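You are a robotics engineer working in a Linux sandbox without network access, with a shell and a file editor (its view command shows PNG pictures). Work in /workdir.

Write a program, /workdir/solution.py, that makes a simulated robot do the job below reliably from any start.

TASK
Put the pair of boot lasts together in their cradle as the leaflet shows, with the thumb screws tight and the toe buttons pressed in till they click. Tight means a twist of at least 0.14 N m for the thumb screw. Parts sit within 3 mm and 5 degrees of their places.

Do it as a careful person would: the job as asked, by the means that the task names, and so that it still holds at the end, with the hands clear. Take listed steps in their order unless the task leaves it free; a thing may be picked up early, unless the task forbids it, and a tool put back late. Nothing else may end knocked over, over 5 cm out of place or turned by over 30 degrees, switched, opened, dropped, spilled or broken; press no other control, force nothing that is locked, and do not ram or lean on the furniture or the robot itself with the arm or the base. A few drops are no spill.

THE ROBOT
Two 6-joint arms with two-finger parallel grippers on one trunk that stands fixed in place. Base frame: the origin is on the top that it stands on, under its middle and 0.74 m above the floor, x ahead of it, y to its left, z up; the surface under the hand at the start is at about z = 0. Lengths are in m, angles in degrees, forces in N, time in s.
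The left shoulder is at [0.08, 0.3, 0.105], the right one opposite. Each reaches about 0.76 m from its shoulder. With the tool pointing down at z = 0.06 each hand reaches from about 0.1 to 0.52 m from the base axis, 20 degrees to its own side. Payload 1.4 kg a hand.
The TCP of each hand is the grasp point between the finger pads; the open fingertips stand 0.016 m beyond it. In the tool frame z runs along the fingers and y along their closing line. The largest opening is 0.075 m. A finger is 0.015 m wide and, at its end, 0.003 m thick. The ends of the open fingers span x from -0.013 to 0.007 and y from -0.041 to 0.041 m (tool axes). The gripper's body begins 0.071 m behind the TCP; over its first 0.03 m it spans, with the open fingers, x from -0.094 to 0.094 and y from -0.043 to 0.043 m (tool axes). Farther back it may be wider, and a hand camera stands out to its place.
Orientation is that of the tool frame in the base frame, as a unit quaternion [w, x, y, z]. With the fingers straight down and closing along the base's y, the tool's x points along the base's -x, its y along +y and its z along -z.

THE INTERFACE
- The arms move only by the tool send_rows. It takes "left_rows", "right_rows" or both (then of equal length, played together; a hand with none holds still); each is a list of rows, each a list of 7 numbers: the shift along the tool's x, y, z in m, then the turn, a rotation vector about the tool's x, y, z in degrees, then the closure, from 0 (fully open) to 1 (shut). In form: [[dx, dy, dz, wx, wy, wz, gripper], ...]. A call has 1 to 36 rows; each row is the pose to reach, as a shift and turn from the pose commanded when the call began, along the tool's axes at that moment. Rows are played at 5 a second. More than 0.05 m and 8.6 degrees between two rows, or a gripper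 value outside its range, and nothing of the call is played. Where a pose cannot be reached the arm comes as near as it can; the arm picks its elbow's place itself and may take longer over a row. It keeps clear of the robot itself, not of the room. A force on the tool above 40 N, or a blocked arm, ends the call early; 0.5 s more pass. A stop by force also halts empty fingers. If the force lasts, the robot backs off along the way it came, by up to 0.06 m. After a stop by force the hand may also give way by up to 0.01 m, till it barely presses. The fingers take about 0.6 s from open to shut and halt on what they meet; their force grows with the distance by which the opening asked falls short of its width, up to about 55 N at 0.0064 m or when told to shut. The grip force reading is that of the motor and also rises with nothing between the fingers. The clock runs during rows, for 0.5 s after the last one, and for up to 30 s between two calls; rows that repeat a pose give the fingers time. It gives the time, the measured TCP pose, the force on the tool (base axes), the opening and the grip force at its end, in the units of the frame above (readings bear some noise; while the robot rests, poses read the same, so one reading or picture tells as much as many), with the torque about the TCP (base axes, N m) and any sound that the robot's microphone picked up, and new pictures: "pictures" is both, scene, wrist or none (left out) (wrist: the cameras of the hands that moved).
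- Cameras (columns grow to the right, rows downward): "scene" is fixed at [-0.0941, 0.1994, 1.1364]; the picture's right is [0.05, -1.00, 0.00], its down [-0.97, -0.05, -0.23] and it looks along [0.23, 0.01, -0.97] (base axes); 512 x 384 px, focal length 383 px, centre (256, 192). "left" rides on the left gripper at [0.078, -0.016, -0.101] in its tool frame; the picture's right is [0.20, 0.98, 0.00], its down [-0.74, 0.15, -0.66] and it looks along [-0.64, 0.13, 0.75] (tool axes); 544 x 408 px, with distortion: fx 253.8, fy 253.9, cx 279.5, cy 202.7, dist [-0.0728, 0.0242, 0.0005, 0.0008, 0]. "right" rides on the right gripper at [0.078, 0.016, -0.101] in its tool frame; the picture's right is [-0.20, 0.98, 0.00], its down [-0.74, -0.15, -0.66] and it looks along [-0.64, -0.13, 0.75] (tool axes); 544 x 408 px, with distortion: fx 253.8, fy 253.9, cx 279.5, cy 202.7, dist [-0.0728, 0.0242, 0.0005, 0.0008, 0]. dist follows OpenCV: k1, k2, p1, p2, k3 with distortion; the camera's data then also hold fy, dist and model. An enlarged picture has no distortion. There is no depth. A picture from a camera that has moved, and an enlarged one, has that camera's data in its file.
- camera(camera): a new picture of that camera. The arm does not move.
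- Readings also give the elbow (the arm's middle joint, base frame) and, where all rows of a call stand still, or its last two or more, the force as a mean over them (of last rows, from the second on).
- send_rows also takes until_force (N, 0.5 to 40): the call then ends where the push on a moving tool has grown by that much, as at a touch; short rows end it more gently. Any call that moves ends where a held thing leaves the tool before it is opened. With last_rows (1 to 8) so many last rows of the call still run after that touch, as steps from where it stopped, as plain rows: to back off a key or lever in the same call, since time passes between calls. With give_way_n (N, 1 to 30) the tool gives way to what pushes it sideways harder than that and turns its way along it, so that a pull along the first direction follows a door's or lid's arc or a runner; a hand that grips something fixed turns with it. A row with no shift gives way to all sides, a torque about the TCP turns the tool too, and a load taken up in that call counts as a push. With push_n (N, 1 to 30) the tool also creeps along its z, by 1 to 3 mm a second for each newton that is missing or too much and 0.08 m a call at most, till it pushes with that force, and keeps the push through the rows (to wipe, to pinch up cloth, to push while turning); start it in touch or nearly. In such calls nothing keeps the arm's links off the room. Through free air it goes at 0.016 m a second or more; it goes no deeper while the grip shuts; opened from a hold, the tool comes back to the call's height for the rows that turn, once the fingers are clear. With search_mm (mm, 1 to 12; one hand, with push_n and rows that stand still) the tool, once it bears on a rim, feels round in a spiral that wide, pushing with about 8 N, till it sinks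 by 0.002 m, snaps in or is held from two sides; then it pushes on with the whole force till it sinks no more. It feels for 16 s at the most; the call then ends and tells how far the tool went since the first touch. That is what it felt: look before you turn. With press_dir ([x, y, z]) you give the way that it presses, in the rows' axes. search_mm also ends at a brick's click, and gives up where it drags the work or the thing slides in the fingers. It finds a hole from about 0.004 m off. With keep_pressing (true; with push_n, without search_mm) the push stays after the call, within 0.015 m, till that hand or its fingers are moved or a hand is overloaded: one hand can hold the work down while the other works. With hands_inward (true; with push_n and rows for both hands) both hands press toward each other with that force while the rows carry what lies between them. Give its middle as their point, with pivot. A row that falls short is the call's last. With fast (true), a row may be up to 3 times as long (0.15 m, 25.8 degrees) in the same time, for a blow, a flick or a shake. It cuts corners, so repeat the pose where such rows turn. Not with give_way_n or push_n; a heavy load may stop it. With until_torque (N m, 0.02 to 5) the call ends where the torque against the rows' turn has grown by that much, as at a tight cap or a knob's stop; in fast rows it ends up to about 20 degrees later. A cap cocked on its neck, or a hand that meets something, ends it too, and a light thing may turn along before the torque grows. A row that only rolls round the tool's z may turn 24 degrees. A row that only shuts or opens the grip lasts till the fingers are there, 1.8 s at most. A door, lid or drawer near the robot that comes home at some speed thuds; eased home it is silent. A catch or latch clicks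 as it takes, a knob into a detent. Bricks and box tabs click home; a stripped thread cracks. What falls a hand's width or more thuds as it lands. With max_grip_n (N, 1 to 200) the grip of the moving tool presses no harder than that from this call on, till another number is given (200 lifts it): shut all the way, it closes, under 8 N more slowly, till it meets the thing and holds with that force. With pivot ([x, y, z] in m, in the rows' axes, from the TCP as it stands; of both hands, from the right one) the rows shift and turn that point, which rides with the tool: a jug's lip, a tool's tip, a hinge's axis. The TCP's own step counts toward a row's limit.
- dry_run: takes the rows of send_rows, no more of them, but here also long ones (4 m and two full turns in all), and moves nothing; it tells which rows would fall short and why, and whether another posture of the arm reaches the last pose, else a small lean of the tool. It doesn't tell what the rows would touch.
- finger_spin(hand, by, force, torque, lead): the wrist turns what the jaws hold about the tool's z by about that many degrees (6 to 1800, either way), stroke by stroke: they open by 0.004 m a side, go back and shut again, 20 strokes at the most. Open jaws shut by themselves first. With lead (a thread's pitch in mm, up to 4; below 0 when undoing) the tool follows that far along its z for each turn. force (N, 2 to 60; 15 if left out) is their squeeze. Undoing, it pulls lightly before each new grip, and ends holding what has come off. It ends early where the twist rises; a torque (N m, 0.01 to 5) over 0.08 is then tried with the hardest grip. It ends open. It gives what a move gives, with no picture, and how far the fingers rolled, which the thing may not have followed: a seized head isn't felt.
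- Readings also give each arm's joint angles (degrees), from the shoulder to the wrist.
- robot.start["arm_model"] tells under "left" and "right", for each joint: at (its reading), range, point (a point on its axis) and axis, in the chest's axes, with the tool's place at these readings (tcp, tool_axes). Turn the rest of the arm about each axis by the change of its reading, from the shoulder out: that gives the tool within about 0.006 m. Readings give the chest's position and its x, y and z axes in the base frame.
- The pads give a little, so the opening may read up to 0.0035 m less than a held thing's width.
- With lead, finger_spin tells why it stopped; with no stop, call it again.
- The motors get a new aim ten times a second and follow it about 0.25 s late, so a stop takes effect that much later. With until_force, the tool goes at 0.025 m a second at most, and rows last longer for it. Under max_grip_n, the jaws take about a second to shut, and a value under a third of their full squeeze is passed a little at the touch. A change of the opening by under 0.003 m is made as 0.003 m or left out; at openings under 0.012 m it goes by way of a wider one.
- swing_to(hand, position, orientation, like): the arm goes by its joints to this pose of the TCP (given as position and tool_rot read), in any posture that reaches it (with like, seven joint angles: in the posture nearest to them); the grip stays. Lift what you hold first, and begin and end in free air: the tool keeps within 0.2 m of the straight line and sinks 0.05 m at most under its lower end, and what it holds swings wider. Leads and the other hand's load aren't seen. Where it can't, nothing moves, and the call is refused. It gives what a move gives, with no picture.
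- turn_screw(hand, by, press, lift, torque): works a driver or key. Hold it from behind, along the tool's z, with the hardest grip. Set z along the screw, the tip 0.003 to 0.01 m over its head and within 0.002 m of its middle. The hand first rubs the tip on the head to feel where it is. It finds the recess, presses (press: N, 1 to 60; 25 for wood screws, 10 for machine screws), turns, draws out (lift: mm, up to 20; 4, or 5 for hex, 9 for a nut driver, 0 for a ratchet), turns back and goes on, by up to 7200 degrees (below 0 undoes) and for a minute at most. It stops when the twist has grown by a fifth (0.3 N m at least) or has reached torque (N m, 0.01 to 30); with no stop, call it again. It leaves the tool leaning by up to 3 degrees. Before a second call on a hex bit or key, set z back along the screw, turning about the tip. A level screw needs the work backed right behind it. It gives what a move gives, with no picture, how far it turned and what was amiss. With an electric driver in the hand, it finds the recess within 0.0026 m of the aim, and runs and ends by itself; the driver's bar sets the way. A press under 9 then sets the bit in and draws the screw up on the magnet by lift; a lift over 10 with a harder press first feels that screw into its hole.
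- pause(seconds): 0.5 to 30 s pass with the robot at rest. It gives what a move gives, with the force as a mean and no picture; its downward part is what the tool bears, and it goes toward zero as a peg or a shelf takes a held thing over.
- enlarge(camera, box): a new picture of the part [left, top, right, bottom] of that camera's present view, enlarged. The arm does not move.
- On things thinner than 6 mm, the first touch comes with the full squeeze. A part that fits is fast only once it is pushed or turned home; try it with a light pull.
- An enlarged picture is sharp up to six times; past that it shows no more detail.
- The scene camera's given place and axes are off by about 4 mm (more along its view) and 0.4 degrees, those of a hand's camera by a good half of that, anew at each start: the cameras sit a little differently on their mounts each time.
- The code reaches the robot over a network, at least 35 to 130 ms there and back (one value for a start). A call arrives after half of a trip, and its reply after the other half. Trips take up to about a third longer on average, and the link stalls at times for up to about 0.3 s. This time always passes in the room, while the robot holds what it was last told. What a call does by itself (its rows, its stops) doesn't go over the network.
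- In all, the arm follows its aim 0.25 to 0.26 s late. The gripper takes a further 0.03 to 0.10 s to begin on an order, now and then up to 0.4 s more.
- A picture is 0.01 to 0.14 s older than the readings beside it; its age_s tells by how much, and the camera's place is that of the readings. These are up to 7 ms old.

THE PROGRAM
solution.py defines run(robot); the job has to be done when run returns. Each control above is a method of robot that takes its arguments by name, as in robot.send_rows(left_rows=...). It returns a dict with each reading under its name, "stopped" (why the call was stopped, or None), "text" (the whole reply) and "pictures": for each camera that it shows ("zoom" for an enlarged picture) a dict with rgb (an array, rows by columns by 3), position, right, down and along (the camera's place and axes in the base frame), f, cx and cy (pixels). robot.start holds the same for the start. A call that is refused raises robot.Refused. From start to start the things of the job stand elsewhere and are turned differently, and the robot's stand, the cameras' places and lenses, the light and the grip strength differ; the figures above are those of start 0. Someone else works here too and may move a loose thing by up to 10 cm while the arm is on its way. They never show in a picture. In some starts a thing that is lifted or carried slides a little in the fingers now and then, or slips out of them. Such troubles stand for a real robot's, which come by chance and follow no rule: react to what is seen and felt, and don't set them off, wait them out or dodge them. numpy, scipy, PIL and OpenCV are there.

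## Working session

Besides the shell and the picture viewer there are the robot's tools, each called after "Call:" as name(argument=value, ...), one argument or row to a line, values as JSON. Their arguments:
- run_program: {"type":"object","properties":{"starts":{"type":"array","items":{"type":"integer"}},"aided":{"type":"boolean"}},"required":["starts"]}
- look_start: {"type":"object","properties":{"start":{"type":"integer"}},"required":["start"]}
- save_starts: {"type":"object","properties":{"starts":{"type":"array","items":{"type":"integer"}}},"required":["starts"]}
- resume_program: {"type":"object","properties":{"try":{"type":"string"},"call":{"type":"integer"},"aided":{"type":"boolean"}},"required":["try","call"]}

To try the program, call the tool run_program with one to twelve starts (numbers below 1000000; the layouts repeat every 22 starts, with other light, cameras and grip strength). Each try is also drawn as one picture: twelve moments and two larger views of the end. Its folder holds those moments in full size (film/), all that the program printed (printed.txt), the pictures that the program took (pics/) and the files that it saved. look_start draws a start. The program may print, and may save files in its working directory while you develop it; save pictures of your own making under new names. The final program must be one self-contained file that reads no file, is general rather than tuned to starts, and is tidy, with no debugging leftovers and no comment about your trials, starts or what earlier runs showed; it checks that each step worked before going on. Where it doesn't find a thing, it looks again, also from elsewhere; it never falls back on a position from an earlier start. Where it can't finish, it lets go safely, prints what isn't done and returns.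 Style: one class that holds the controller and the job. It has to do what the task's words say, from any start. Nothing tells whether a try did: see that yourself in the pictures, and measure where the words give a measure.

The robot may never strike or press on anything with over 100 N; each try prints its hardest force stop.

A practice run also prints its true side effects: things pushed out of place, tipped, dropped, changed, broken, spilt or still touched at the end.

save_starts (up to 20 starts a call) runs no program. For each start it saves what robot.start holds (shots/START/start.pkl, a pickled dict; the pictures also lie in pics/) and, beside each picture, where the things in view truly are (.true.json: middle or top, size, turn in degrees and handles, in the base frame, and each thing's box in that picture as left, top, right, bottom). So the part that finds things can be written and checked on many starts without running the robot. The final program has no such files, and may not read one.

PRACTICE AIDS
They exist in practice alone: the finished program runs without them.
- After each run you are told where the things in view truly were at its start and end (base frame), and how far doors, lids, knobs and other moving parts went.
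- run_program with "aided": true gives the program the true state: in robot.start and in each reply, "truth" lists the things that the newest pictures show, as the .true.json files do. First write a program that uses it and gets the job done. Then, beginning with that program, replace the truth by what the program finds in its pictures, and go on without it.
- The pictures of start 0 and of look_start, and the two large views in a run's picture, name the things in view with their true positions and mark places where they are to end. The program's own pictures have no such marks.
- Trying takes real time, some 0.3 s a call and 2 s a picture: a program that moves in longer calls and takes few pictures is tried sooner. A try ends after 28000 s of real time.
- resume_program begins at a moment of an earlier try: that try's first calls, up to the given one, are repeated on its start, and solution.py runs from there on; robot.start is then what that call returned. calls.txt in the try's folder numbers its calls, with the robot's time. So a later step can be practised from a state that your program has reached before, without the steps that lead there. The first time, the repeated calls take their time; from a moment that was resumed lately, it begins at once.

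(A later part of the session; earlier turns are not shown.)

```bash
cd /workdir; cat src/f_search.py
```

```text
    # ------------------------------------------------------------------------------- looking

    def photograph(self, source):
        """A new picture; it also tells more of how the table's colour looks to this camera."""
        view = self.view_of(source, self.robot.camera(camera=source.name)['pictures'][source.name])
        places = CELLS[8:68:2, 20:158:2].reshape(-1, 3)
        places = places[(seen_at(view, view.open, places) > 0) & (self.support(places) == 0)]
        if len(places) > 50 and len(source.samples) < 12:
            samples = sample(shades(view), project(view, apply(inverse(view.camera), places))[None])[0]
            source.samples.append(samples[(norm(samples[:, :2] - [0.06, -0.18]) < 0.16) & (samples[:, 2] > 4)])
            samples = np.concatenate(source.samples + [source.table[None]])
            source.table = np.median(samples, 0)
            for width in (0.06, 0.04, 0.03):
                source.table = np.exp(-(norm((samples - source.table)[:, :2]) / width) ** 2) @ np.c_[
                    samples, np.ones(len(samples))]
                source.table = source.table[:3] / source.table[3]
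        return view

    def zoom(self, view, points):
        """An enlarged picture round these points of the room, or None if it would show no more than the view."""
        pixels = project(view, apply(inverse(view.camera), points))
        pixels = pixels[in_picture(view, pixels, 0)]
        if len(pixels) == 0:
            return None
        low, high = pixels.min(0), pixels.max(0)
        half = view.size / 2 * max(1 / 5, np.max((high - low + 24) / view.size))
        if half[0] > 0.4 * view.size[0]:
            return None
        middle = np.clip((low + high) / 2, half, view.size - half)
        box = np.r_[np.ceil(middle - half), np.floor(middle + half)].astype(int).tolist()
        reply = self.robot.enlarge(camera=view.source.name, box=box)
        return self.view_of(view.source, reply['pictures']['zoom'])

    def showing(self, view, thing, place):
        """Shares of a thing's telling surface that show its own colour and the ground's; zeros if it is hidden."""
        points = thing.shape.points
        if thing.kind == 'screw' or thing.kind == 'thimble' and (view.camera @ place)[2, 2] > 0.5:
            points = points[points[:, 2] > (-5 if thing.kind == 'screw' else 3.5) * MM]
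        points = apply(place, points[::1 + len(points) // 250])
        shown = in_picture(view, project(view, points)) & ~hidden(points, self.blockers(view, thing, place))
        if shown.mean() < (0.1 if thing.kind not in PROFILES else 0.3):
            return 0, 0
        points = apply(view.camera, points[shown])
        own = tint(view, 'grey' if thing.kind == 'thimble' else thing.colour)
        return seen_at(view, own, points).mean(), seen_at(view, ground(view), points).mean()

    def least_share(self, view):
        """How much of an outline has to match: more while the camera's aim is in doubt."""
        return 0.4 if self.aim_doubt(view) < 1.5 else 0.55

    def convincing(self, view, thing, fit):
        if fit is None or fit.share < self.least_share(view) or fit.matched.sum() < 14:
            return False
        own, bare = self.showing(view, thing, fit.place)
        return bare < 0.5 or own > 0.2 if thing.kind == 'thimble' else own > 0.5 or thing.kind == 'cradle'

    def track(self, view, things):
        """Follow things in a view, the largest first, and give up those that have left their place."""
        seen = []
        for thing in sorted(things, key=lambda thing: -len(thing.shape.points)):
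            fit = self.measure(view, thing)
            if self.convincing(view, thing, fit):
                self.absorb(view, thing, fit)
                seen.append(thing.name)
            elif fit and thing.holder is None and (thing.kind in BLOCKS or thing.kind in PROFILES and not thing.seated):
                if self.aim_doubt(view) < 1 and self.showing(view, thing, self.expect(view, thing)[0])[1] > 0.7:
                    self.lose(thing)
        return seen

    def register(self, view):
        """Fit the cradle and the blocks in it, or else round it, as one thing: this finds an aim that is far off."""
        blocks, edges = [part for part in self.known() if part.kind in BLOCKS and part.holder is None], []
        seated = [part for part in blocks if part.seated]
        for thing in [self.cradle] + (seated or blocks) if blocks and view.source is not self.scene else []:
            place, local = self.expect(view, thing)[0], inverse(self.cradle.pose) @ thing.pose
            points, directions = outline(view, thing, place, self.blockers(view, thing, place))
            edges += list(zip(apply(local, points), directions @ local[:3, :3].T))
        if len(edges) < 200:
            return
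        work = Record(kind='work', colour='work', edges=np.array(edges))
        place, effect = self.expect(view, self.cradle)
        doubt, best = effect @ self.doubt @ effect.T, None
        for lengths, angles in ((1, 0.3), (4, 1.2), (8, 2.5)):
            fit = fit_edges(view, work, place, 1.5 * doubt + spread(lengths, angles), None)
            if fit and (best is None or fit.share > best.share + 0.05):
                best = fit
            if best and best.share > GOOD_SHARE or view.camera[2, 3] < 0.4 * norm(place[:3, 3]):
                break
        if best and best.share > self.least_share(view):
            miss, looseness = to_twist(best.place @ inverse(place)), spread(0.8, 0.2) if seated else spread(3, 0.7)
            surprise = miss @ np.linalg.solve(doubt + looseness, miss)
            slot = view.source.slot[OFFSET]
            self.doubt[slot, slot] += np.clip(surprise / 15 - 1, 0, 10) * 0.1
            (surprise > 15 or best.share < 0.55) and self.log('reg', lengths, best.share, surprise, to_twist(inverse(place) @ best.place) / np.r_[[MM] * 3, [DEGREE] * 3])
            self.absorb(view, self.cradle, best, looseness)

    def observe(self, source):
        """Take a picture, follow what is known in it and seek what is not."""
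        view = self.photograph(source)
        self.register(view)
        view.seen = self.track(view, self.known())
        source.sightings += bool(view.seen)
        self.views = self.views[-20:] + [view]
        self.unmapped.append(view)
        if self.cradle.pose is None:
            self.seek_cradle(view)
        elif source is not self.scene:
            self.seek_blocks()
            self.seek_small_parts(view)
            self.tick_off(view)
        self.map_room()
        return view

    # ------------------------------------------------------------------------------- the map of the table

    def support(self, places):
        """Height of the table or the cradle under these places."""
        if self.cradle.pose is None:
            return np.zeros(places.shape[:-1])
        return cradle_heights(apply(inverse(self.cradle.pose), places))

    def map_room(self):
        """Room is clear where a well-aimed picture shows the ground through it, and where known things lie.

        The wall on the left stands where the pictures, the steep ones above all, no longer show table.
        """
        aimed = [self.cradle.pose is not None and self.aim_doubt(view) < 0.9 for view in self.unmapped]
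        for view in [view for view, good in zip(self.unmapped, aimed) if good]:
            fixed = view.source is self.scene
            plate = silhouette(view, apply(inverse(view.camera) @ self.cradle.pose, self.cradle.shape.triangles))
            bare = cv2.medianBlur(np.maximum(tint(view, 'table'), ground(view) & cv2.dilate(plate, np.ones((7, 7)))), 3)
            bare = cv2.erode(bare & view.open, np.ones((7, 7) if fixed else (3, 3)))
            points = layers(ROOM_LEVELS)
            seen, distances = seen_at(view, bare, points) > 0.5, norm(points - view.camera[:3, 3])
            self.clear |= seen & (fixed | (distances < 0.65))
            votes = (3 * seen[0] - seen_at(view, view.open, points[0])) * view.camera[2, 3] / distances[0] ** 2
            self.table_votes += np.sum(votes * (fixed | (distances[0] < 0.65)) * (np.abs(CELLS[..., 0] - 0.22) < 0.24), 0)
            slope = np.linspace(0.03, 0.09, 7)[:, None, None] * [1, 0, LEAFLET_SLOPE] + CELLS[0] * [0, 1, 0]
            self.no_leaflet |= seen_at(view, bare, slope + [self.far + 0.015, 0, 0]).mean(0) > 0.55
        self.unmapped = [view for view, good in zip(self.unmapped, aimed) if not good][-8:]
        for thing in self.known():
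            if thing.holder is None:
                self.clear |= footprint(apply(thing.pose, thing.shape.points))
        self.wall = CELLS[0, self.table_votes > 12, 1].max(initial=0.4) + CELL / 2
        self.clutter = None

    def leaflet_columns(self):
        possible = ~self.no_leaflet & (CELLS[0, :, 1] < self.wall)
        return cv2.morphologyEx(np.uint8(possible), cv2.MORPH_OPEN, np.ones((19, 1)))[:, 0] > 0

    def under_leaflets(self):
        return (CELLS[..., 0] > self.far + 0.02) & self.leaflet_columns() & self.no_leaflet.any()

    def clutter_points(self):
        """Points on what may stand about besides the parts: small things, the sloping leaflets, the back wall."""
        if self.clutter is None:
            filled = np.logical_and.accumulate(~self.clear)
            inner = np.stack([cv2.erode(layer.astype(np.uint8), np.ones((3, 3))) > 0 for layer in filled])
            inner &= np.r_[filled[1:], filled[:1] & False]
            slopes = grid(np.arange(0, 0.2, 0.008), CELLS[0, self.leaflet_columns(), 1])
            self.clutter = np.r_[layers(ROOM_LEVELS + 4 * MM - self.daring)[filled & ~inner],
                                 np.reshape(self.snags, (-1, 3)) - [0, 0, self.daring],
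                                 np.c_[slopes + [self.far, 0], slopes[:, 0] * LEAFLET_SLOPE],
                                 grid([self.far + 0.28], CELLS[0, ::3, 1], np.arange(0, 0.5, 0.024))]
        return self.clutter

    # ------------------------------------------------------------------------------- finding things

    def seek_cradle(self, view):
        """The cradle is the large brown rectangle before the robot."""
        points = layers([PLATE_TOP * MM])
        evidence = seen_at(view, tint(view, 'brown') & view.open, points)
        evidence -= seen_at(view, tint(view, 'table') & view.open, points)
        evidence *= (points[..., 0] > -0.03) & (points[..., 0] < 0.6)
        places = grid(np.arange(-0.176, 0.18, CELL), np.arange(-0.144, 0.15, CELL), [0])
        inside = np.all(np.abs(places[:, :2]) < PLATE * MM, 1)
        score, place = next(best_matches(np.float32(evidence), np.where(inside, 1, -0.4) / inside.sum(), places,
                                         range(-24, 25, 3)))[0]
        if score < 0.3:
            return
        doubt = self.aim_doubt(view)
        self.put(self.cradle, place, (10 + 5 * doubt, 10 + 5 * doubt, 0.3), (0.05, 0.05, 3 + doubt))
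        if self.track(view, [self.cradle]) or view.source is self.scene:
            self.far = apply(self.cradle.pose, self.cradle.shape.sparse)[:, 0].max()
        else:
            self.cradle.pose = None

    def missing(self, kinds):
        return [part for part in self.parts if part.pose is None and part.kind in kinds]

    def seek_blocks(self):
        """Match the missing blocks to the room that looks green from every side, and check them by their edges."""
        views = [view for view in self.views if self.missing(BLOCKS) and view.source is not self.scene
                 and self.aim_doubt(view) < 1.5]
        if not views:
            return
        points = layers(BLOCK_LEVELS)
        green, other = np.zeros((2, *points.shape[:-1]), np.float32)
        for view in views:
            covered = [apply(inverse(view.camera) @ self.world_pose(part), part.shape.triangles)
                       for part in self.known() if part.kind in BLOCKS]
            view.usable = view.open & ~silhouette(view, np.concatenate(covered + [np.zeros((0, 3, 3))]))
            view.unexplained = cv2.morphologyEx(np.uint8(tint(view, 'green') & view.usable > 128) * 255, cv2.MORPH_OPEN,
                                                np.ones((5, 5)))
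            weight = ramp(norm(points - view.camera[:3, 3]), 0.8, 0.3)
            green += weight * seen_at(view, tint(view, 'green') & view.usable, points)
            other += weight * seen_at(view, (ground(view) | tint(view, 'pale')) & view.usable, points)
        evidence = (green - 2 * other) / (green + 2 * other + 0.2)
        for part in self.known():
            if part.kind in BLOCKS and part.holder is None:
                evidence[:, footprint(apply(part.pose, part.shape.points))] = -0.5
        for part in self.missing(BLOCKS):
            if part.last_seen is not None and self.seek_fallen(part, views, green - 2 * other):
                return self.seek_blocks()
        for kind, pair in ((kind, self.pair(kind)) for kind in BLOCKS if self.missing([kind])):
            for matches in best_matches(evidence, *block_template(self.missing([kind])[0].shape), range(0, 360, 10)):
                matches = [place for score, place in matches if score > max(0.4, 0.75 * matches[0][0])
                           and self.support(apply(place, pair[0].shape.sparse)).mean() < MM]
                if matches and self.check_block(pair, matches, views):
                    return self.seek_blocks()

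    def seek_fallen(self, part, views, greenness):
        """A block that was dropped may lie anyhow: try where the newest view and others show green, and its seat."""
        points = layers(BLOCK_LEVELS)
        greenness = np.stack([cv2.blur(layer, (4, 4)) for layer in greenness]) * ~self.under_leaflets()
        greenness *= ramp(norm(points - part.last_seen), 0.8, 0.2) * seen_at(views[-1], views[-1].unexplained, points)
        for _ in range(3):
            spot = points.reshape(-1, 3)[greenness.argmax()]
            if greenness.max() > 0.8 and self.check_fallen(part, views, self.outlined(part, views, spot), 4, 0.6):
                return True
            greenness[norm(points[..., :2] - spot[:2]) < 0.08] = 0
        perches = self.seat(part) @ shift(0, 0, 7 * MM) @ turn(Y, -12)
        perches = perches @ from_twist(self.random.normal(size=(4, 6)) * [0.008, 0.008, 0.002, 0.05, 0.05, 0.2])
        near = part.kind == 'instep' and norm((self.seat(part)[:3, 3] - part.last_seen)[:2]) < 0.15
        return near and self.check_fallen(part, views, perches, 7, 0.68)

    def outlined(self, part, views, spot):
        """A few poses, all unlike, in which a block has the outlines that a patch of green shows in several views."""
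        planes, places = [[(0, 0, -1, -self.support(spot[None])[0], 1)] * 3], []
        for view in sorted(views, key=lambda view: norm(view.camera[:3, 3] - spot)):
            patches = np.uint8(cv2.connectedComponents(view.unexplained)[1])
            met = np.round(255 * seen_at(view, patches, spot + grid(*[[-0.015, 0, 0.015]] * 3)))
< truncated lines 244-246 >
...view, patch, cv2.erode(view.usable, np.ones((13, 13)), borderValue=0)))
        self.log('fallen?', spot, len(planes) - 1)
        for place in fit_planes(part.shape, np.concatenate(planes), self.random) if len(planes) > 2 else []:
            if all(norm(rotation_vector(inverse(place) @ old)) > 20 * DEGREE for old in places):
                places.append(place)
        return places[:4]

    def check_fallen(self, part, views, places, slack, needed):
        """Fit a block near each place in the two views that show most of it; keep the best fit if it convinces."""
        outcomes = []
        for place in places:
            points = apply(place, 0.85 * part.shape.sparse)
            merit = [seen_at(view, view.usable // 4 + view.open // 2, points).mean() ** 3
                     / norm(view.camera[:3, 3] - place[:3, 3]) for view in views]
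            best = [views[i] for i in np.argsort(merit)[-2:]]
            fits = [self.try_at(view, part, place, slack, 1.25 * slack) for view in best]
            if len(fits) == 2 and all(self.convincing(view, part, fit) for view, fit in zip(best, fits)):
                first, second = (apply(view.camera @ fit.place, part.shape.sparse) for view, fit in zip(best, fits))
                self.log('   ', np.array([fit.share for fit in fits]), -place[2, :3], place[:3, 3] / MM, norm(first - second).max() / MM)
                outcomes.append((np.mean([fit.share for fit in fits]) - 6 * norm(first - second).max(), best[1], fits[1]))
        share, view, fit = max(outcomes, key=lambda outcome: outcome[0], default=[0] * 3)
        if share > needed:
            self.put(part, view.camera @ fit.place, (10, 10, 5), 5)
            self.absorb(view, part, fit)
        return share > needed

    def pair(self, kind):
        return [part for part in self.parts if part.kind == kind]

    def check_block(self, pair, matches, views):
        """Fit both mirror forms at the best matches, in the views that show most; keep the one that convinces."""
        tried, outcomes = [], []
        for place in matches:
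            if len(tried) == 5 or any(norm(rotation_vector(inverse(place) @ old)) < 25 * DEGREE for old in tried):
                continue
            tried.append(place)
            points = apply(place, 0.85 * pair[0].shape.sparse)
            shown = np.array([seen_at(view, tint(view, 'green') & view.open, points).mean() for view in views])
            merit = ramp(shown, 0.45, 0.85) / [norm(view.camera[:3, 3] - place[:3, 3]) for view in views]
            best = [views[i] for i in np.argsort(-merit)[:2] if merit[i] > max(1, 0.6 * merit.max())]
            for part in pair if any(view is late for view in best for late in views[-2:]) else []:
                fits = [self.try_at(view, part, place, (5, 5, 0.3), (0.2, 0.2, 7)) for view in best]
                shares = [fit.share if self.convincing(view, part, fit) else 0 for view, fit in zip(best, fits)]
                if max(shares) > 0:
                    chosen = int(np.argmax(shares))
                    outcomes.append((np.mean(shares), part, best[chosen], fits[chosen]))
        outcomes.sort(key=lambda outcome: -outcome[0])
        if not outcomes:
            return False
        self.log(pair[0].kind, [(o[1].name[0], round(float(o[0]), 2)) for o in outcomes])
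        share, part, view, fit = outcomes[0]
        if share < (0.55 if part.last_seen is None else 0.65) or part.holder or part.seated or any(
                rival is not part and other > share - 0.12 for other, rival, *_ in outcomes):
            return False
        if part.pose is not None:
            part.pose = None
            return False
        self.put(part, level(view.camera @ fit.place, 0), (10, 10, 0.2), (0.1, 0.1, 5))
        self.absorb(view, part, fit)
        return True

    def seek_small_parts(self, view):
        """Enlarge each patch that may be a missing small part, and try the part there in each way it can rest."""
        for part in {part.colour: part for part in self.missing(PROFILES) if self.aim_doubt(view) < 1.5}.values():
            for clue in CLUES[part.kind][:1 + self.surveyed]:
                patches = np.uint8(tint(view, clue.tint or part.colour) > 128)
                _, _, stats, middles = cv2.connectedComponentsWithStats(patches)
                for pixel, area in zip(middles[1:], stats[1:, 4]):
                    wanted = [other for other in self.missing(PROFILES) if other.colour == part.colour]
                    spot = at_height(view, pixel, (clue.rests[0][1] + 3) * MM)
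                    distance = norm(spot - view.camera[:3, 3])
                    if (wanted and 0.3 < area * (distance / MM / view.focal) ** 2 / clue.area < 3.3 and distance < 0.55
                            and self.promising(view, part, clue, spot)):
                        close = self.zoom(view, spot + grid(*[[-1, 1]] * 2, [0]) * 1.1 * norm(part.shape.points).max())
                        if not self.check_small_part(close or view, wanted[0], clue, spot):
                            self.dismissed.append((clue, part.colour, spot, distance))

    def promising(self, view, part, clue, spot):
        """Whether a patch is worth a closer look: its surroundings fit, and it is neither known nor dismissed."""
        core, rim, around = (spot + circle(0, 0, 0, size) * MM for size in (2, 8, 16 + clue.area // 300 * 6))
        if seen_at(view, view.open, around).mean() < 0.85 or seen_at(view, ground(view), around).mean() < 0.25:
            return False
        if clue.tint == 'hollow':
            dark, bright = (seen_at(view, view.rgb[..., 1], ring) for ring in (core, rim))
            if np.percentile(dark, 85) > 0.6 * np.percentile(bright, 15) or seen_at(
                    view, tint(view, 'green'), rim).mean() > 0.4:
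                return False
        distance = norm(spot - view.camera[:3, 3])
        tries = sum(1 if distance < 0.75 * far else 1.5 for old, colour, there, far in self.dismissed
                    if old is clue and colour == part.colour and norm(there - spot) < 0.015)
        return tries < 3 and not any(other.colour == part.colour and norm(
            apply(self.world_pose(other), other.shape.sparse)[:, :2] - spot[:2]).min() < 0.012 for other in self.known())

    def resting(self, part, clue, view, pixel):
        """Poses in which a small part may rest with its telling patch on a pixel."""
        for tilt, height in clue.rests:
            spot = at_height(view, pixel, height * MM)
            spot = at_height(view, pixel, height * MM + self.support(spot[None])[0])
            for yaw in range(0, 360, 24) if 0 < tilt < 180 else [0]:
                place = shift(*spot) @ turn(Z, yaw) @ turn(Y, tilt) @ shift(0, 0, clue.rise * MM)
                if part.kind != 'button' and 0 < tilt < 180:
                    length = part.shape.points[:, 2].min() + 0.003
                    head, tip = self.support(apply(place, np.array([[0, 0, 0], [0, 0, length]])))
                    place = place @ turn(Y, (head - tip) / length / DEGREE)
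                yield place

    def proven(self, clue, fit):
        """Whether a fit holds also in the places that tell a small part from things like it."""
        heights = fit.points[:, 2] / MM
        tests = {'hollow': [(heights > 3.5, 0.55)], 'grey': [(heights > -4.5, 0.48), (heights < -7, 0.55)],
                 None: [(heights < -7, 0.35)]}[clue.tint]
        return all(fit.matched[where].sum() >= share * where.sum() for where, share in tests)

    def check_small_part(self, view, part, clue, spot):
        """Whether a small part is at a spot. A button that is seen from an end doesn't show which way it points."""
        pixel = project(view, apply(inverse(view.camera), spot[None]))[0]
        tried = [(self.try_at(view, part, place, (clue.slack, clue.slack, 2.5), (2, 2, 9)), place)
                 for place in self.resting(part, clue, view, pixel)]
        tried = [(fit, place) for fit, place in tried if self.convincing(view, part, fit) and self.proven(clue, fit)]
        fit, place = max(tried, key=lambda pair: (pair[0].matched - 0.3).sum(), default=(None, None))
        self.log(part.name, clue.tint, spot, fit and round(fit.share, 2), len(tried))
        if fit is None or fit.share < 0.48:
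            return False
        sideways = abs(unit(fit.place[:3, 3]) @ fit.place[:3, 2]) < 0.7
        part.endwise = part.kind == 'button' and abs(place[2, 2]) < 0.5 and not sideways
        if part.endwise and part.last_seen is not None:
            return True
        even = np.ptp(self.support(apply(place, part.shape.points))) == 0 and place[2, 3] < 0.055
        self.put(part, place, (15, 15, 0.5 if even else 3), (1, 1, 30) if even else (6, 6, 30))
        self.absorb(view, part, fit)
        return True

    def log(self, *items):
        pass

    # ------------------------------------------------------------------------------- where to look from

    def lookouts(self, arm, room, around=None):
        """Random free postures of an arm with closed fingers; near a place in the room if one is given."""
        q = self.random.uniform([-150, -35, 25, 15, 40, -110], [150, 60, 150, 84, 140, 110], (20000, 6))
        q = q[self.within_limits(arm, q) > 3]
        tools = self.tool(arm, q)
        cameras = tools @ self.mount(arm)
        keep = (cameras[:, 2, 2] < -0.35) & (tools[:, 2, 3] > room.floor + 0.04) & (tools[:, 1, 3] < self.wall)
        if around is not None:
            seen = apply(inverse(cameras), around[None])[:, 0]
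            keep &= (seen[:, 2] > 0.7 * norm(seen)) & (seen[:, 1] < 0)
            keep &= norm(seen) <= np.sort(norm(seen[keep]))[:900].max(initial=0)
        q = q[keep][:1500]
        return q[self.gaps(arm, q, room, self.carried(arm, 0.0)).min(1) > 0.025][:500]

    def sight(self, arm, postures, points):
        """Pixels to the millimetre at which each posture's camera would show each point; 0 where it would not."""
        cameras = self.tool(arm, postures) @ self.mount(arm)
        seen = apply(inverse(cameras), points).astype(np.float32)
        depth = np.maximum(seen[..., 2], 0.02)
        across, down = seen[..., 0] / depth, seen[..., 1] / depth
        shown = (np.abs(across) < 0.9) & (down > -0.68) & (down < np.minimum(0.35, 1.2 * np.abs(across) - 0.3))
        spheres = [(0.06, 0.3 * side, z, 0.045) for side in (1, -1) for z in (0.03, 0.1)]
        spheres += [(-0.27 * z, 0, z, 0.045) for z in (0.03, 0.1, 0.17)]
        spheres += [(*centre, radius) for thing in self.known() if thing.kind in BLOCKS and thing.holder is None
                    for centre, radius in zip(apply(thing.pose, BULK[thing.kind][:, :3]), BULK[thing.kind][:, 3])]
        spheres = np.array(spheres)
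        spheres = spheres[np.max(norm(spheres[:, None, :3] - points), 1) > 1.3 * spheres[:, 3]]
        own, radii = self.arm_spheres(arm, postures, np.zeros((0, 4)))
        centres = apply(inverse(cameras), np.concatenate([np.tile(spheres[:, :3], (len(own), 1, 1)), own[:, :3]], 1))
        distance, rays = norm(seen), unit(seen)
        for centre, radius in zip(np.moveaxis(centres.astype(np.float32), 1, 0), np.r_[spheres[:, 3], radii]):
            along = (rays @ centre[..., None])[..., 0]
            shown &= (along < 0) | (along > distance) | (np.sum(centre ** 2, -1)[:, None] - along ** 2 > radius ** 2)
        steepness = np.clip((cameras[:, None, 2, 3] - points[:, 2]) / distance, 0, 1)
        return shown * 0.254 / distance * np.sqrt(steepness)

    def tick_off(self, view):
        """Places need less searching once a picture has shown them, above all if it showed them bare."""
        shown = ramp(self.sight(view.source, self.true_posture(view.source)[None], PLACES)[0], 0.25, 0.7)
        bare = seen_at(view, cv2.erode(ground(view) & view.open, np.ones((9, 9))), PLACES)
        self.unsearched *= 1 - shown * (0.4 + 0.55 * bare) * (self.aim_doubt(view) < 1.5)

    def scan(self, arm, places, needs, count, enough=lambda: False, around=None):
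        """Look at places from up to so many sides, each time from where most of the present needs are met."""
        used = []
        while len(used) < count and not enough():
            self.set_opening(arm, 0.0)
            room = self.room(arm, floor=SAFE_HEIGHT if self.missing(BLOCKS) else 0.05)
            postures, weights = self.lookouts(arm, room, around), needs()
            wanted = np.flatnonzero(weights > 0.3 * np.quantile(weights, 0.97) * self.random.random(len(weights)))
            if len(wanted) == 0 or len(postures) == 0:
                return
            wanted = self.random.permutation(wanted)[:500]
            gains = ramp(self.sight(arm, postures, places[wanted]), 0.25, 0.75) @ weights[wanted]
            cameras = self.tool(arm, postures) @ self.mount(arm)
            for camera in used:
                gains *= ramp(norm(cameras[:, :3, 3] - camera[:3, 3]) + 0.2 * norm(cameras[:, :3, 2] - camera[:3, 2]),
                              0.04, 0.2)
            order = np.argsort(-gains / (1.5 + np.abs(postures - arm.q) @ JOINT_LEVERS))[:4]
            if gains[order[0]] < 0.03 * weights[wanted].sum() or not any(
                    self.travel(arm, postures[i], room) for i in order):
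                return
            used.append(self.observe(arm).camera)

    def employ(self, arm):
        """Get an arm ready to work: the other one is parked, and this one has seen enough to know how it stands."""
        self.park(self.other(arm))
        self.busy = arm
        marks = np.concatenate([apply(thing.pose, thing.shape.sparse[::4]) for thing in self.known()
                                if thing.holder is None])
        self.scan(arm, marks, lambda: np.ones(len(marks)), 5, lambda: arm.sightings >= 2)

    def find_cradle(self):
        self.observe(self.scene)
        ahead = (np.abs(PLACES[:, :2] - [0.3, 0]) < [0.15, 0.5]).all(1)
        for arm in self.arms:
            self.scan(arm, PLACES, lambda: 1.0 * ahead, 8, lambda: self.cradle.pose is not None)
            self.park(arm)
        return self.cradle.pose is not None

    def search(self, likely, enough, rounds=3):
        """Search the table with either arm till enough is found; likely weighs the places."""
        def needs():
            taken = footprint(np.concatenate([apply(thing.pose, thing.shape.points) for thing in self.known()
                                              if thing.kind in BLOCKS] + [CELLS[0, :1]]))
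            taken |= self.under_leaflets()
            return self.unsearched * likely * ~taken[cells_under(PLACES)] * (PLACES[:, 1] < self.wall + 0.06)

        for _ in range(rounds):
            for arm in sorted(self.arms, key=lambda arm: -arm.side * (likely @ PLACES[:, 1])):
                if enough():
                    return
                self.employ(arm)
                self.scan(arm, PLACES, needs, 12, enough)
            if not enough():
                self.unsearched, likely = np.sqrt(self.unsearched) + 0.1, likely + 0.05
```

```bash
cd /workdir; cat src/c_vision.py; sed -n 200,289p src/b_shapes.py
```

```text
# ----------------------------------------------------------------------------------------------------- vision

# The cells of the maps of the table, and the heights at which room is mapped and blocks are sought.
CELL = 8 * MM
CELLS = np.stack(np.meshgrid(np.arange(-0.12, 0.72, CELL), np.arange(-0.75, 0.9, CELL), 0, indexing='ij'), -1)[:, :, 0]
PLACES = CELLS[6:-10:3, ::3].reshape(-1, 3)
ROOM_LEVELS = np.array([2, 14, 26, 38, 50]) * MM
BLOCK_LEVELS = np.array([8, 28, 55, 82]) * MM


def layers(heights):
    return CELLS + np.multiply.outer(heights, [0, 0, 1])[:, None, None]


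def cells_under(points):
    cells = np.round((points[..., :2] - CELLS[0, 0, :2]) / CELL).clip(0, np.array(CELLS.shape[:2]) - 1)
    return tuple(np.moveaxis(cells.astype(int), -1, 0))


def footprint(points):
    """The cells under these points and next to them."""
    mask = np.zeros(CELLS.shape[:2], np.uint8)
    mask[cells_under(points)] = 1
    return cv2.dilate(mask, np.ones((3, 3))) > 0


def make_view(picture):
    """An undistorted picture with its edge features and its reported camera pose."""
    rgb = picture['rgb']
    centre = np.array([picture['cx'], picture['cy']]) - 0.5
    if 'dist' in picture:
        bent, straight = (np.array([[picture['f'], 0, centre[0]], [0, fy, centre[1]], [0, 0, 1]])
                          for fy in (picture['fy'], picture['f']))
        maps = cv2.initUndistortRectifyMap(bent, np.array(picture['dist'], float), None, straight,
                                           rgb.shape[1::-1], cv2.CV_32FC1)
        rgb = cv2.remap(rgb, *maps, cv2.INTER_CUBIC, borderMode=cv2.BORDER_REPLICATE)
    axes = Rotation.from_matrix(np.c_[picture['right'], picture['down'], picture['along']]).as_matrix()
    return Record(rgb=cv2.GaussianBlur(rgb, (0, 0), 0.7), focal=picture['f'], centre=centre, tints={},
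                  size=np.array(rgb.shape[1::-1]), reported=pose(axes, picture['position']))


def project(view, points):
    """Pixels of points in the camera's frame; those behind the camera fall far outside."""
    depth = points[..., 2:]
    return np.where(depth > 0.02, view.focal * points[..., :2] / np.maximum(depth, 0.02) + view.centre, -1e4)


def in_picture(view, pixels, border=3):
    return np.all((pixels >= border) & (pixels < view.size - 1 - border), -1)


def sample(image, pixels):
    """Image values at pixels (rows x columns x 2)."""
    return cv2.remap(image, pixels.astype(np.float32), None, cv2.INTER_LINEAR, borderMode=cv2.BORDER_REPLICATE)


def ramp(values, zero, one):
    return np.clip((values - zero) / (one - zero), 0, 1)


def shades(view):
    """Logarithms of red over green and of blue over green, which depend little on shadow, and of the brightness."""
    logs = np.log(view.rgb.astype(np.float32) + 8)
    return np.stack([logs[..., 0] - logs[..., 1], logs[..., 2] - logs[..., 1], logs[..., 1]], -1)


def tint(view, name):
    """How well each pixel fits a material's colour, from 0 to 255; colours are judged against the table's."""
    if name not in view.tints:
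        red, blue, light = np.moveaxis(shades(view) - np.float32(view.source.table), -1, 0)
        rules = {'table': lambda: ramp(np.hypot(red, 0.85 * blue), 0.06, 0.04) * ramp(light, -1.1, -0.9),
                 'green': lambda: ramp(red, -0.05, -0.15) * ramp(blue, -0.1, -0.3),
                 'brown': lambda: ramp(red, 0.05, 0.1) * ramp(red, 0.4, 0.3) * ramp(abs(blue + 0.08), 0.25, 0.17),
                 'red': lambda: ramp(red, 0.35, 0.5) * ramp(blue + 0.25 * red, -0.05, 0.1),
                 'blue': lambda: ramp(blue - red, 0.4, 0.6),
                 'brass': lambda: ramp(blue, -0.3, -0.55) * ramp(red, -0.02, 0.08) * ramp(red, 0.6, 0.45),
                 'pale': lambda: ramp(blue, -0.02, 0.04) * ramp(light, -0.5, -0.3),
                 'grey': lambda: ramp(blue - red, 0.06, 0.12) * ramp(np.hypot(red, blue), 0.4, 0.3) * ramp(light, -1.3, -1),
                 'work': lambda: np.maximum(tint(view, 'green'), tint(view, 'brown')) / 255,
                 'steel': lambda: np.ones_like(red),
                 'hollow': lambda: ramp(cv2.morphologyEx(light, cv2.MORPH_BLACKHAT, np.ones((27, 27))), 0.45, 0.75)}
        view.tints[name] = np.round(255 * rules[name]()).astype(np.uint8)
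    return view.tints[name]


def ground(view):
    """How well each pixel fits the table or the cradle."""
    return np.maximum(tint(view, 'table'), tint(view, 'brown'))


def silhouette(view, triangles):
    """The pixels that triangles in the camera's frame cover."""
    mask = np.zeros(view.size[::-1], np.uint8)
    for corners in np.round(project(view, triangles[triangles[..., 2].min(1) > 0.021])).astype(np.int32):
        cv2.fillConvexPoly(mask, corners, 255)
    return mask


def seen_at(view, image, points):
    """Values from 0 to 1 that an image of the view has at points of the room; 0 outside it."""
    pixels = project(view, apply(inverse(view.camera), points.reshape(-1, 3)))
    columns, rows = np.round(pixels).clip(0, view.size - 1).astype(int).T
    return (in_picture(view, pixels, 1) * image[rows, columns] / np.float32(255)).reshape(points.shape[:-1])


def at_height(view, pixel, height):
    """Where the ray through a pixel comes down to a height; far off if it doesn't."""
    ray = view.camera[:3, :3] @ np.r_[(pixel - view.centre) / view.focal, 1]
    return view.camera[:3, 3] + ray * (view.camera[2, 3] - height) / max(-ray[2], 0.01)


def best_matches(maps, weights, points, yaws):
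    """Match a template, given by points with x, y and the number of a map, to maps of the table.

    Yields the places where it matches, best first; for each a list of scores and poses over the yaws, best first.
    """
    scores, half = [], int(norm(points[:, :2]).max() / CELL) + 2
    for yaw in yaws:
        cells = np.round(points[:, :2] @ turn(Z, yaw)[:2, :2].T / CELL).astype(int) + half
        kernels = np.zeros((len(maps), 2 * half + 1, 2 * half + 1), np.float32)
        np.add.at(kernels, (points[:, 2].astype(int), *cells.T), weights)
        scores.append(sum(cv2.filter2D(layer, -1, kernel, borderType=cv2.BORDER_CONSTANT)
                          for layer, kernel in zip(maps, kernels) if kernel.any()))
    scores, cells = np.reshape(scores, (len(yaws), -1)), CELLS.reshape(-1, 3)
    for _ in range(4):
        distances = norm(cells - cells[scores.max(0).argmax()])
        near = np.flatnonzero(distances < 0.04)
        best = near[scores[:, near].argmax(1)]
        yield sorted([(row[i], shift(*cells[i]) @ turn(Z, yaw)) for row, i, yaw in zip(scores, best, yaws)],
                     key=lambda match: -match[0])
        scores[:, distances < 0.07] = -1


def block_template(shape):
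    """Points within a block at each of BLOCK_LEVELS, and points just outside it, with their weights."""
    points, weights, step = [], [], CELL / 2
    places = grid(*[np.arange(-0.1, 0.1, step)] * 2)
    for level, height in enumerate(BLOCK_LEVELS):
        solid_there = shape.points[shape.points[:, 2] > height, :2]
        distance = cKDTree(np.r_[solid_there, [[9, 9]]]).query(places)[0]
        below = cKDTree(shape.points[:, :2]).query(places)[0]
        inside, outside = distance < 2.5 * MM, (distance > 7 * MM) & (below < 0.015)
        points.append(np.c_[places, np.full(len(places), level)][inside | outside])
        weights.append(np.where(inside, 1, -0.5)[inside | outside])
    weights = np.concatenate(weights)
    return weights / weights.clip(0).sum(), np.concatenate(points)


def tangent_planes(view, patch, free):
    """Planes through the camera that touch a patch of the picture: normal, offset, and whether the patch ends freely."""
    pixels, directions = np.argwhere(patch)[:, ::-1], circle(0, 0, 0, 1, 16)[:, :2]
    ends = pixels[np.argmax(pixels @ directions.T, 0)]
    normals = unit(np.c_[directions, np.sum(directions * (view.centre - ends), 1) / view.focal]) @ view.camera[:3, :3].T
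    return np.c_[normals, normals @ view.camera[:3, 3], free[ends[:, 1], ends[:, 0]] > 0]


def fit_planes(shape, planes, random):
    """Poses, best first, in which a shape touches the planes; it may pass those at which it isn't seen to end."""
    corners = shape.triangles.reshape(-1, 3)
    corners = corners[ConvexHull(corners).vertices]
    normals, offsets, free = planes[:, :3], planes[:, 3], planes[:, 4] > 0
    turns = Rotation.from_quat(random.normal(size=(5000, 4))).as_matrix()[:, None]
    for scatter in (7, 4, 2, 0):
        flat = turns.reshape(-1, 3, 3)
        extents = np.stack([(normal @ flat @ corners.T).max(1) for normal in normals], 1) - offsets
        weights = np.ones_like(extents) * (free + 0.05)
        for width in (12, 8, 5, 3, 3):
            weighted = normals.T * weights[:, None]
            places = -np.linalg.solve(weighted @ normals, weighted @ extents[..., None])[..., 0]
            errors = extents + places @ normals.T
            errors = np.where(free, errors, np.minimum(errors, 0)) / (width * MM)
            weights = (free | (errors < 0)) / (1 + errors ** 2) + 1e-3
        costs = np.log1p(errors ** 2).mean(1).reshape(turns.shape[:2])
        best = (np.arange(len(costs)) * costs.shape[1] + costs.argmin(1))[np.argsort(costs.min(1))[:50]]
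        changes = Rotation.from_rotvec(random.normal(size=(40, 3)) * scatter * DEGREE * (np.arange(40) > 0)[:, None])
        turns = flat[best, None] @ changes.as_matrix()
    return pose(flat[best], places[best])


def hidden(points, triangles, slack=1.2 * MM):
    """Which points the triangles hide; both are in the camera's frame."""
    normals = np.cross(triangles[:, 1] - triangles[:, 0], triangles[:, 2] - triangles[:, 0])
    offsets = np.sum(normals * triangles[:, 0], 1)
    facing = offsets < -1e-12
    triangles, normals, offsets = triangles[facing], normals[facing], offsets[facing]
    rays = unit(points).astype(np.float32)
    within = np.ones((len(points), len(triangles)), bool)
    for corner in range(3):
        within &= rays @ unit(np.cross(triangles[:, corner], triangles[:, corner - 2])).T.astype(np.float32) < 1e-5
    ray, face = np.nonzero(within)
    distance = offsets[face] / np.minimum(np.sum(rays[ray] * normals[face], 1), -1e-20)
    out = np.zeros(len(points), bool)
    out[ray[distance < norm(points[ray]) - slack]] = True
    return out


def cradle_edges(shape, eye, focal):
    """The cradle's rims, and the feet of those walls that show wide enough."""
    to_eye = eye - shape.upper[:, 0]
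    ahead = np.sum(shape.outward * to_eye, 1)
    width = focal * ahead * (shape.upper[:, 0, 2] - shape.lower[:, 0, 2]) / norm(to_eye) ** 2
    outer = np.arange(len(width)) < 4
    return np.r_[shape.upper[(width < 0) | (width > 3)], shape.lower[(width > 3) | (outer & (width >= 0))]]


def outline(view, thing, place, blockers):
    """Points on the edges that a thing shows at this place in the camera's frame, and the edges' directions."""
    if thing.kind == 'work':
        return np.moveaxis(thing.edges[in_picture(view, project(view, apply(place, thing.edges[:, 0])))], 1, 0)
    shape, eye = thing.shape, inverse(place)[:3, 3]
    if thing.kind == 'cradle':
        edges = cradle_edges(shape, eye, view.focal)
        lift = np.zeros((len(edges), 3))
    else:
        facing = np.sum(shape.between * (eye - shape.smooth.mean(1))[:, None], -1) > 0
        rim = facing[:, 0] != facing[:, 1]
        sharp = shape.sharp[~(shape.seams & thing.cover.seated)]
        edges = np.r_[sharp, shape.smooth[rim]]
        lift = np.r_[np.zeros((len(sharp), 3)), shape.between[rim].sum(1) * 0.1 * MM]
    ends = apply(place, edges)
    lengths = np.minimum(view.focal * norm(np.cross(unit(ends[:, 0]), unit(ends[:, 1]))), 1000)
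    total = np.cumsum(lengths)
    marks = np.arange(0.5, total[-1], np.clip(total[-1] / 700, 2, 7))
    edge = np.searchsorted(total, marks)
    directions = edges[edge, 1] - edges[edge, 0]
    points = edges[edge, 1] - directions * ((total[edge] - marks) / lengths[edge])[:, None]
    seen = apply(place, points + lift[edge])
    shown = in_picture(view, project(view, seen))
    shown[shown] = ~hidden(seen[shown], np.r_[apply(place, shape.triangles), blockers])
    return points[shown], unit(directions[shown])


def edge_geometry(view, place, points, directions):
    """Pixels of edge points, the edges' normals in the picture, and how a twist moves the edges along them."""
    seen = apply(place, points)
    pixels = project(view, seen)
    normals = unit(project(view, seen + 1e-4 * directions @ place[:3, :3].T) - pixels)[:, ::-1] * [1, -1]
    slopes = view.focal / seen[:, 2:] * np.c_[normals, -np.sum(normals * seen[:, :2], 1) / seen[:, 2]]
    return pixels, normals, np.c_[slopes, np.cross(seen, slopes)]


def edge_strength(view, thing, points, pixels, normals, reach):
    """Contrast along each normal, and how far the thing's colour borders on it."""
    across = pixels[:, None] + np.arange(-reach - 2, reach + 3)[:, None] * normals[:, None]
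    along = normals[:, None, ::-1] * [1, -1]
    red, green, blue = np.moveaxis(sum(sample(view.rgb, across + k * along) / 3.0 for k in (-1.3, 0, 1.3)), -1, 0)
    features = np.stack([(red + green + blue) / 3, 2 * (green - red), 1.2 * (green - blue)], -1)
    light = cv2.blur(features[..., 0], (9, 1))[:, 2:-2] + 15
    colour = sample(tint(view, thing.colour), across) / 255
    colour = np.maximum(colour[:, :-4], colour[:, 4:])
    if thing.kind == 'screw':
        colour[points[:, 2] < -6.5 * MM] = 1
    return norm(features[:, 3:-1] - features[:, 1:-3]) / light, 0.25 + 0.75 * colour


DRAWS = np.r_[np.zeros((1, 6)), np.random.default_rng(0).normal(size=(1200, 6))]
FEWEST_EDGE_POINTS, GOOD_SHARE = 16, 0.6


def search_edges(view, thing, place, doubt, blockers):
    """The place within the doubt that puts most of the outline on edges, found from coarse to fine."""
    limit = np.inf
    for _ in range(5):
        points, directions = outline(view, thing, place, blockers)
        if len(points) < FEWEST_EDGE_POINTS:
            break
        step = 1 + len(points) // 220
        points, directions = points[::step], directions[::step]
        pixels, normals, motion = edge_geometry(view, place, points, directions)
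        narrowed = np.linalg.inv(np.linalg.inv(doubt) + motion.T @ motion / len(points) / limit ** 2)
        twists = DRAWS @ np.linalg.cholesky((narrowed + narrowed.T) / 2).T
        offsets = motion @ twists.T
        scatter = offsets.std()
        if scatter < 1:
            break
        reach = int(min(3 * scatter + 3, 90))
        contrast, colour = edge_strength(view, thing, points, pixels, normals, reach)
        scores = (np.minimum(contrast / 0.2, 1) * colour).astype(np.float32)
        scores = cv2.dilate(scores, np.ones((1, 1 + 2 * int(scatter / 6)), np.uint8))
        scores = cv2.GaussianBlur(scores, (0, 1), max(0.7, scatter / 6))
        scores -= scores.mean(1, keepdims=True)
        scores[:, [0, -1]] = 0
        columns = np.clip(np.round(offsets).astype(int) + reach, 0, 2 * reach)
        place = from_twist(twists[np.take_along_axis(scores, columns, 1).sum(0).argmax()]) @ place
        limit = scatter / 4.5
    return place


def fit_edges(view, thing, expected, doubt, blockers):
    """Fit a thing's outline to the picture, near the place expected in the camera's frame.

    Gives the place, what the edges tell about a twist of it (information and pull), and the share that matched.
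    """
    place = search_edges(view, thing, expected, doubt, blockers)
    prior = np.linalg.inv(doubt)
    for widening in (2.5, 1.4, 1):
        points, directions = outline(view, thing, place, blockers)
        if len(points) < FEWEST_EDGE_POINTS:
            return None
        pixels, normals, motion = edge_geometry(view, place, points, directions)
        tolerance = max(0.8, 0.3 * MM * view.focal / np.median(apply(place, points)[:, 2]))
        reach = int(2 * tolerance * widening + 2)
        contrast, colour = edge_strength(view, thing, points, pixels, normals, reach)
        before, middle, after = contrast[:, :-2], contrast[:, 1:-1], contrast[:, 2:]
        steps = np.arange(1 - reach, reach)
        worth = (middle >= before) * (middle > after) * ramp(middle, 0.02, 0.11) * colour[:, 1:-1]
        best = np.arange(len(points)), np.argmax(worth * middle ** 0.3 * np.exp(-2 * (steps / reach) ** 2), 1)
        fraction = np.clip((before - after)[best] / np.minimum(2 * (before - 2 * middle + after)[best], -1e-6), -1, 1)
        targets = pixels + (steps[best[1]] + fraction)[:, None] * normals
        for _ in range(4):
            pixels, _, motion = edge_geometry(view, place, points, directions)
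            errors = np.sum((targets - pixels) * normals, 1)
            matched = worth[best] / (1 + (errors / (1.5 * tolerance * widening)) ** 2) ** 2
            weighted = motion.T * matched / (2.5 * tolerance ** 2)
            information, pull = weighted @ motion, weighted @ errors
            twist = np.linalg.solve(information + prior, pull + prior @ to_twist(expected @ inverse(place)))
            place, pull = from_twist(twist) @ place, pull - information @ twist
    return Record(place=place, information=information, pull=pull, share=matched.mean(), count=len(points),
                  points=points, matched=matched)


def cradle_heights(places):
    """Height of the cradle or the table at places given in the cradle's frame."""
    rows, columns = np.abs(places[..., 1]) / MM + 0.5, places[..., 0] / MM + PLATE[0] + 1.5
    return RELIEF[np.minimum(rows.astype(int), len(RELIEF) - 1), columns.astype(int).clip(0, RELIEF.shape[1] - 1)]


def cradle_shape():
    (x, y), top = PLATE * MM, PLATE_TOP * MM
    slab = np.array([rectangle(-x, x, -y, y, z) for z in (0, POCKET_FLOOR * MM)])
    rims = [rectangle(-x, x, -y, y, top)]
    rims += [np.c_[POCKET[::-side] * [MM, side * MM], np.full(len(POCKET), top)] for side in (1, -1)]
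    upper = segments_of([closed(rim) for rim in rims])
    lower = upper.copy()
    lower[:4, :, 2], lower[4:, :, 2] = 0, POCKET_FLOOR * MM
    places = grid(np.linspace(-x, x, 75), np.linspace(-y, y, 61))
    points = np.c_[places, cradle_heights(places)]
    return Record(triangles=triangles_of(slab), upper=upper, lower=lower, points=points, sparse=thin(points, 0.02),
                  outward=unit(np.cross(upper[:, 1] - upper[:, 0], [0, 0, 1])))


def gripper_triangles(opening):
    """The fingers and the gripper's body in the tool frame, as far as they block the hand's camera."""
    half = opening / MM / 2
    finger = np.array([rectangle(back, front, half - 0.5, half + thickness, z) for z, back, front, thickness in (
        (17, -5, 8, 4), (-14, -40, 9, 14), (-45, -80, 10, 24), (-71, -92, 10, 29))])
    body = np.array([rectangle(-92, 18, -half - 38, half + 38, z) for z in (-70, -100)])
    return np.concatenate([triangles_of(rings * MM) for rings in (finger, finger * [1, -1, 1], body)])


def hand_spheres(side, opening):
    """Spheres (x, y, z, radius) in the tool frame that cover the hand and its camera."""
    half = opening / MM / 2
    rows = ((14, 2, (-2, 1.5, 5)), (9, 3, (4, -2, -8)), (2, 4, (3, -6, -15)), (-8, 6, (1, -12, -24)),
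            (-20, 8, (-1, -18, -36)), (-34, 11, (-4, -28, -52)), (-48, 10, (-80,)), (-58, 14, (-7, -40, -76)))
    fingers = [(x, sign * (half + radius), z, radius) for z, radius, xs in rows for x in xs for sign in (1, -1)]
    body = [(x, y, -86, 22) for x in (-12, -44, -74) for y in (-25, 25)]
    return np.array(fingers + body + [(-44, 0, -120, 37), (85, -16 * side, -108, 21), (40, -8 * side, -115, 14)]) * MM


def leeway(spheres):
    """The gap that the hand's spheres need: the farther from the fingertips, the less sure their place."""
    return 0.5 * MM + 0.035 * norm(spheres[:, :3] - [0, 0, 0.012])


# Spheres that stand for the blocks where they may hide something.
BULK = {'heel': np.array([(-30, 0, 30, 38), (-10, 0, 70, 36), (35, 0, 25, 38)]) * MM,
        'fore': np.array([(-25, 0, 18, 44), (25, 0, 8, 42)]) * MM, 'instep': np.array([(-8, 0, 14, 38)]) * MM}

# Spheres that cover the upper arm, the forearm and the wrist, by link.
ARM_SPHERES = {1: np.array([(0, 0, z, 44) for z in (140, 200, 264)]) * MM,
               2: np.array([(x, 0, 60, radius) for x, radius in ((45, 45), (115, 33), (180, 33), (245, 42))]) * MM,
               3: np.array([(0, 0, -74, 40), (52, 0, -65, 36)]) * MM}


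def sphere_points(spheres):
    directions = unit(grid(*[np.linspace(-1, 1, 6)] * 3))
    return thin((spheres[:, None, :3] + spheres[:, None, 3:] * directions).reshape(-1, 3), 8 * MM)


def stand_points():
    """The feet of the two arms and the camera post between them."""
    spheres = [(-0.27 * z, 0, z, 0.03) for z in np.arange(0.1, 0.7, 0.025)]
    spheres += [(0, 0, z, 0.047) for z in (0, 0.025, 0.05, 0.07)]
    spheres += [(0.06, 0.3 * side, z, 0.04) for side in (1, -1) for z in (0, 0.025, 0.05, 0.08, 0.105)]
    plates = [grid(np.linspace(0.024, 0.096, 13), side * np.linspace(0.2, 0.4, 34), [0.003]) for side in (1, -1)]
    return np.concatenate([sphere_points(np.array(spheres))] + plates)


def segment_distance(points, start, end):
    along = np.subtract(end, start)
    return norm(points - start - np.clip((points - start) @ along / (along @ along), 0, 1)[..., None] * along)


# The robot keeps a stouter hand than the true one off its own body; these spheres stand for it.
GUARDED = np.array([(1, -2, 4, 23), (-19, -2, -28, 32), (-18, 1, -74, 53), (-65, -1, -76, 53), (-44, 0, -163, 46),
                    (89, -20, -111, 25), (18, -4, -78, 25)]) * MM


def guard_gap(q):
    """Roughly how far either hand may still go toward its shoulder, its foot, the post or its upper arm."""
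    frames = links(1, q)
    centres = apply(frames[-1], GUARDED[:, :3])
    distances = [segment_distance(centres, (0.06, 0.3, 0), (0.06, 0.3, 0.103)) - 0.05,
                 norm((np.abs(centres - [0.059, 0.3, 0]) - [0.024, 0.096, 0.046]).clip(0)),
                 segment_distance(centres, (0.013, 0, 0), (-0.177, 0, 0.7)) - 0.013,
                 segment_distance(centres, (0, 0, 0), (0, 0, 0.047)) - 0.035,
                 segment_distance(apply(inverse(frames[1]), centres), (0, 0, 0), (0, 0, 0.264)) - 0.028]
    return (np.min(distances, 0) - GUARDED[:, 3]).min(-1)
```

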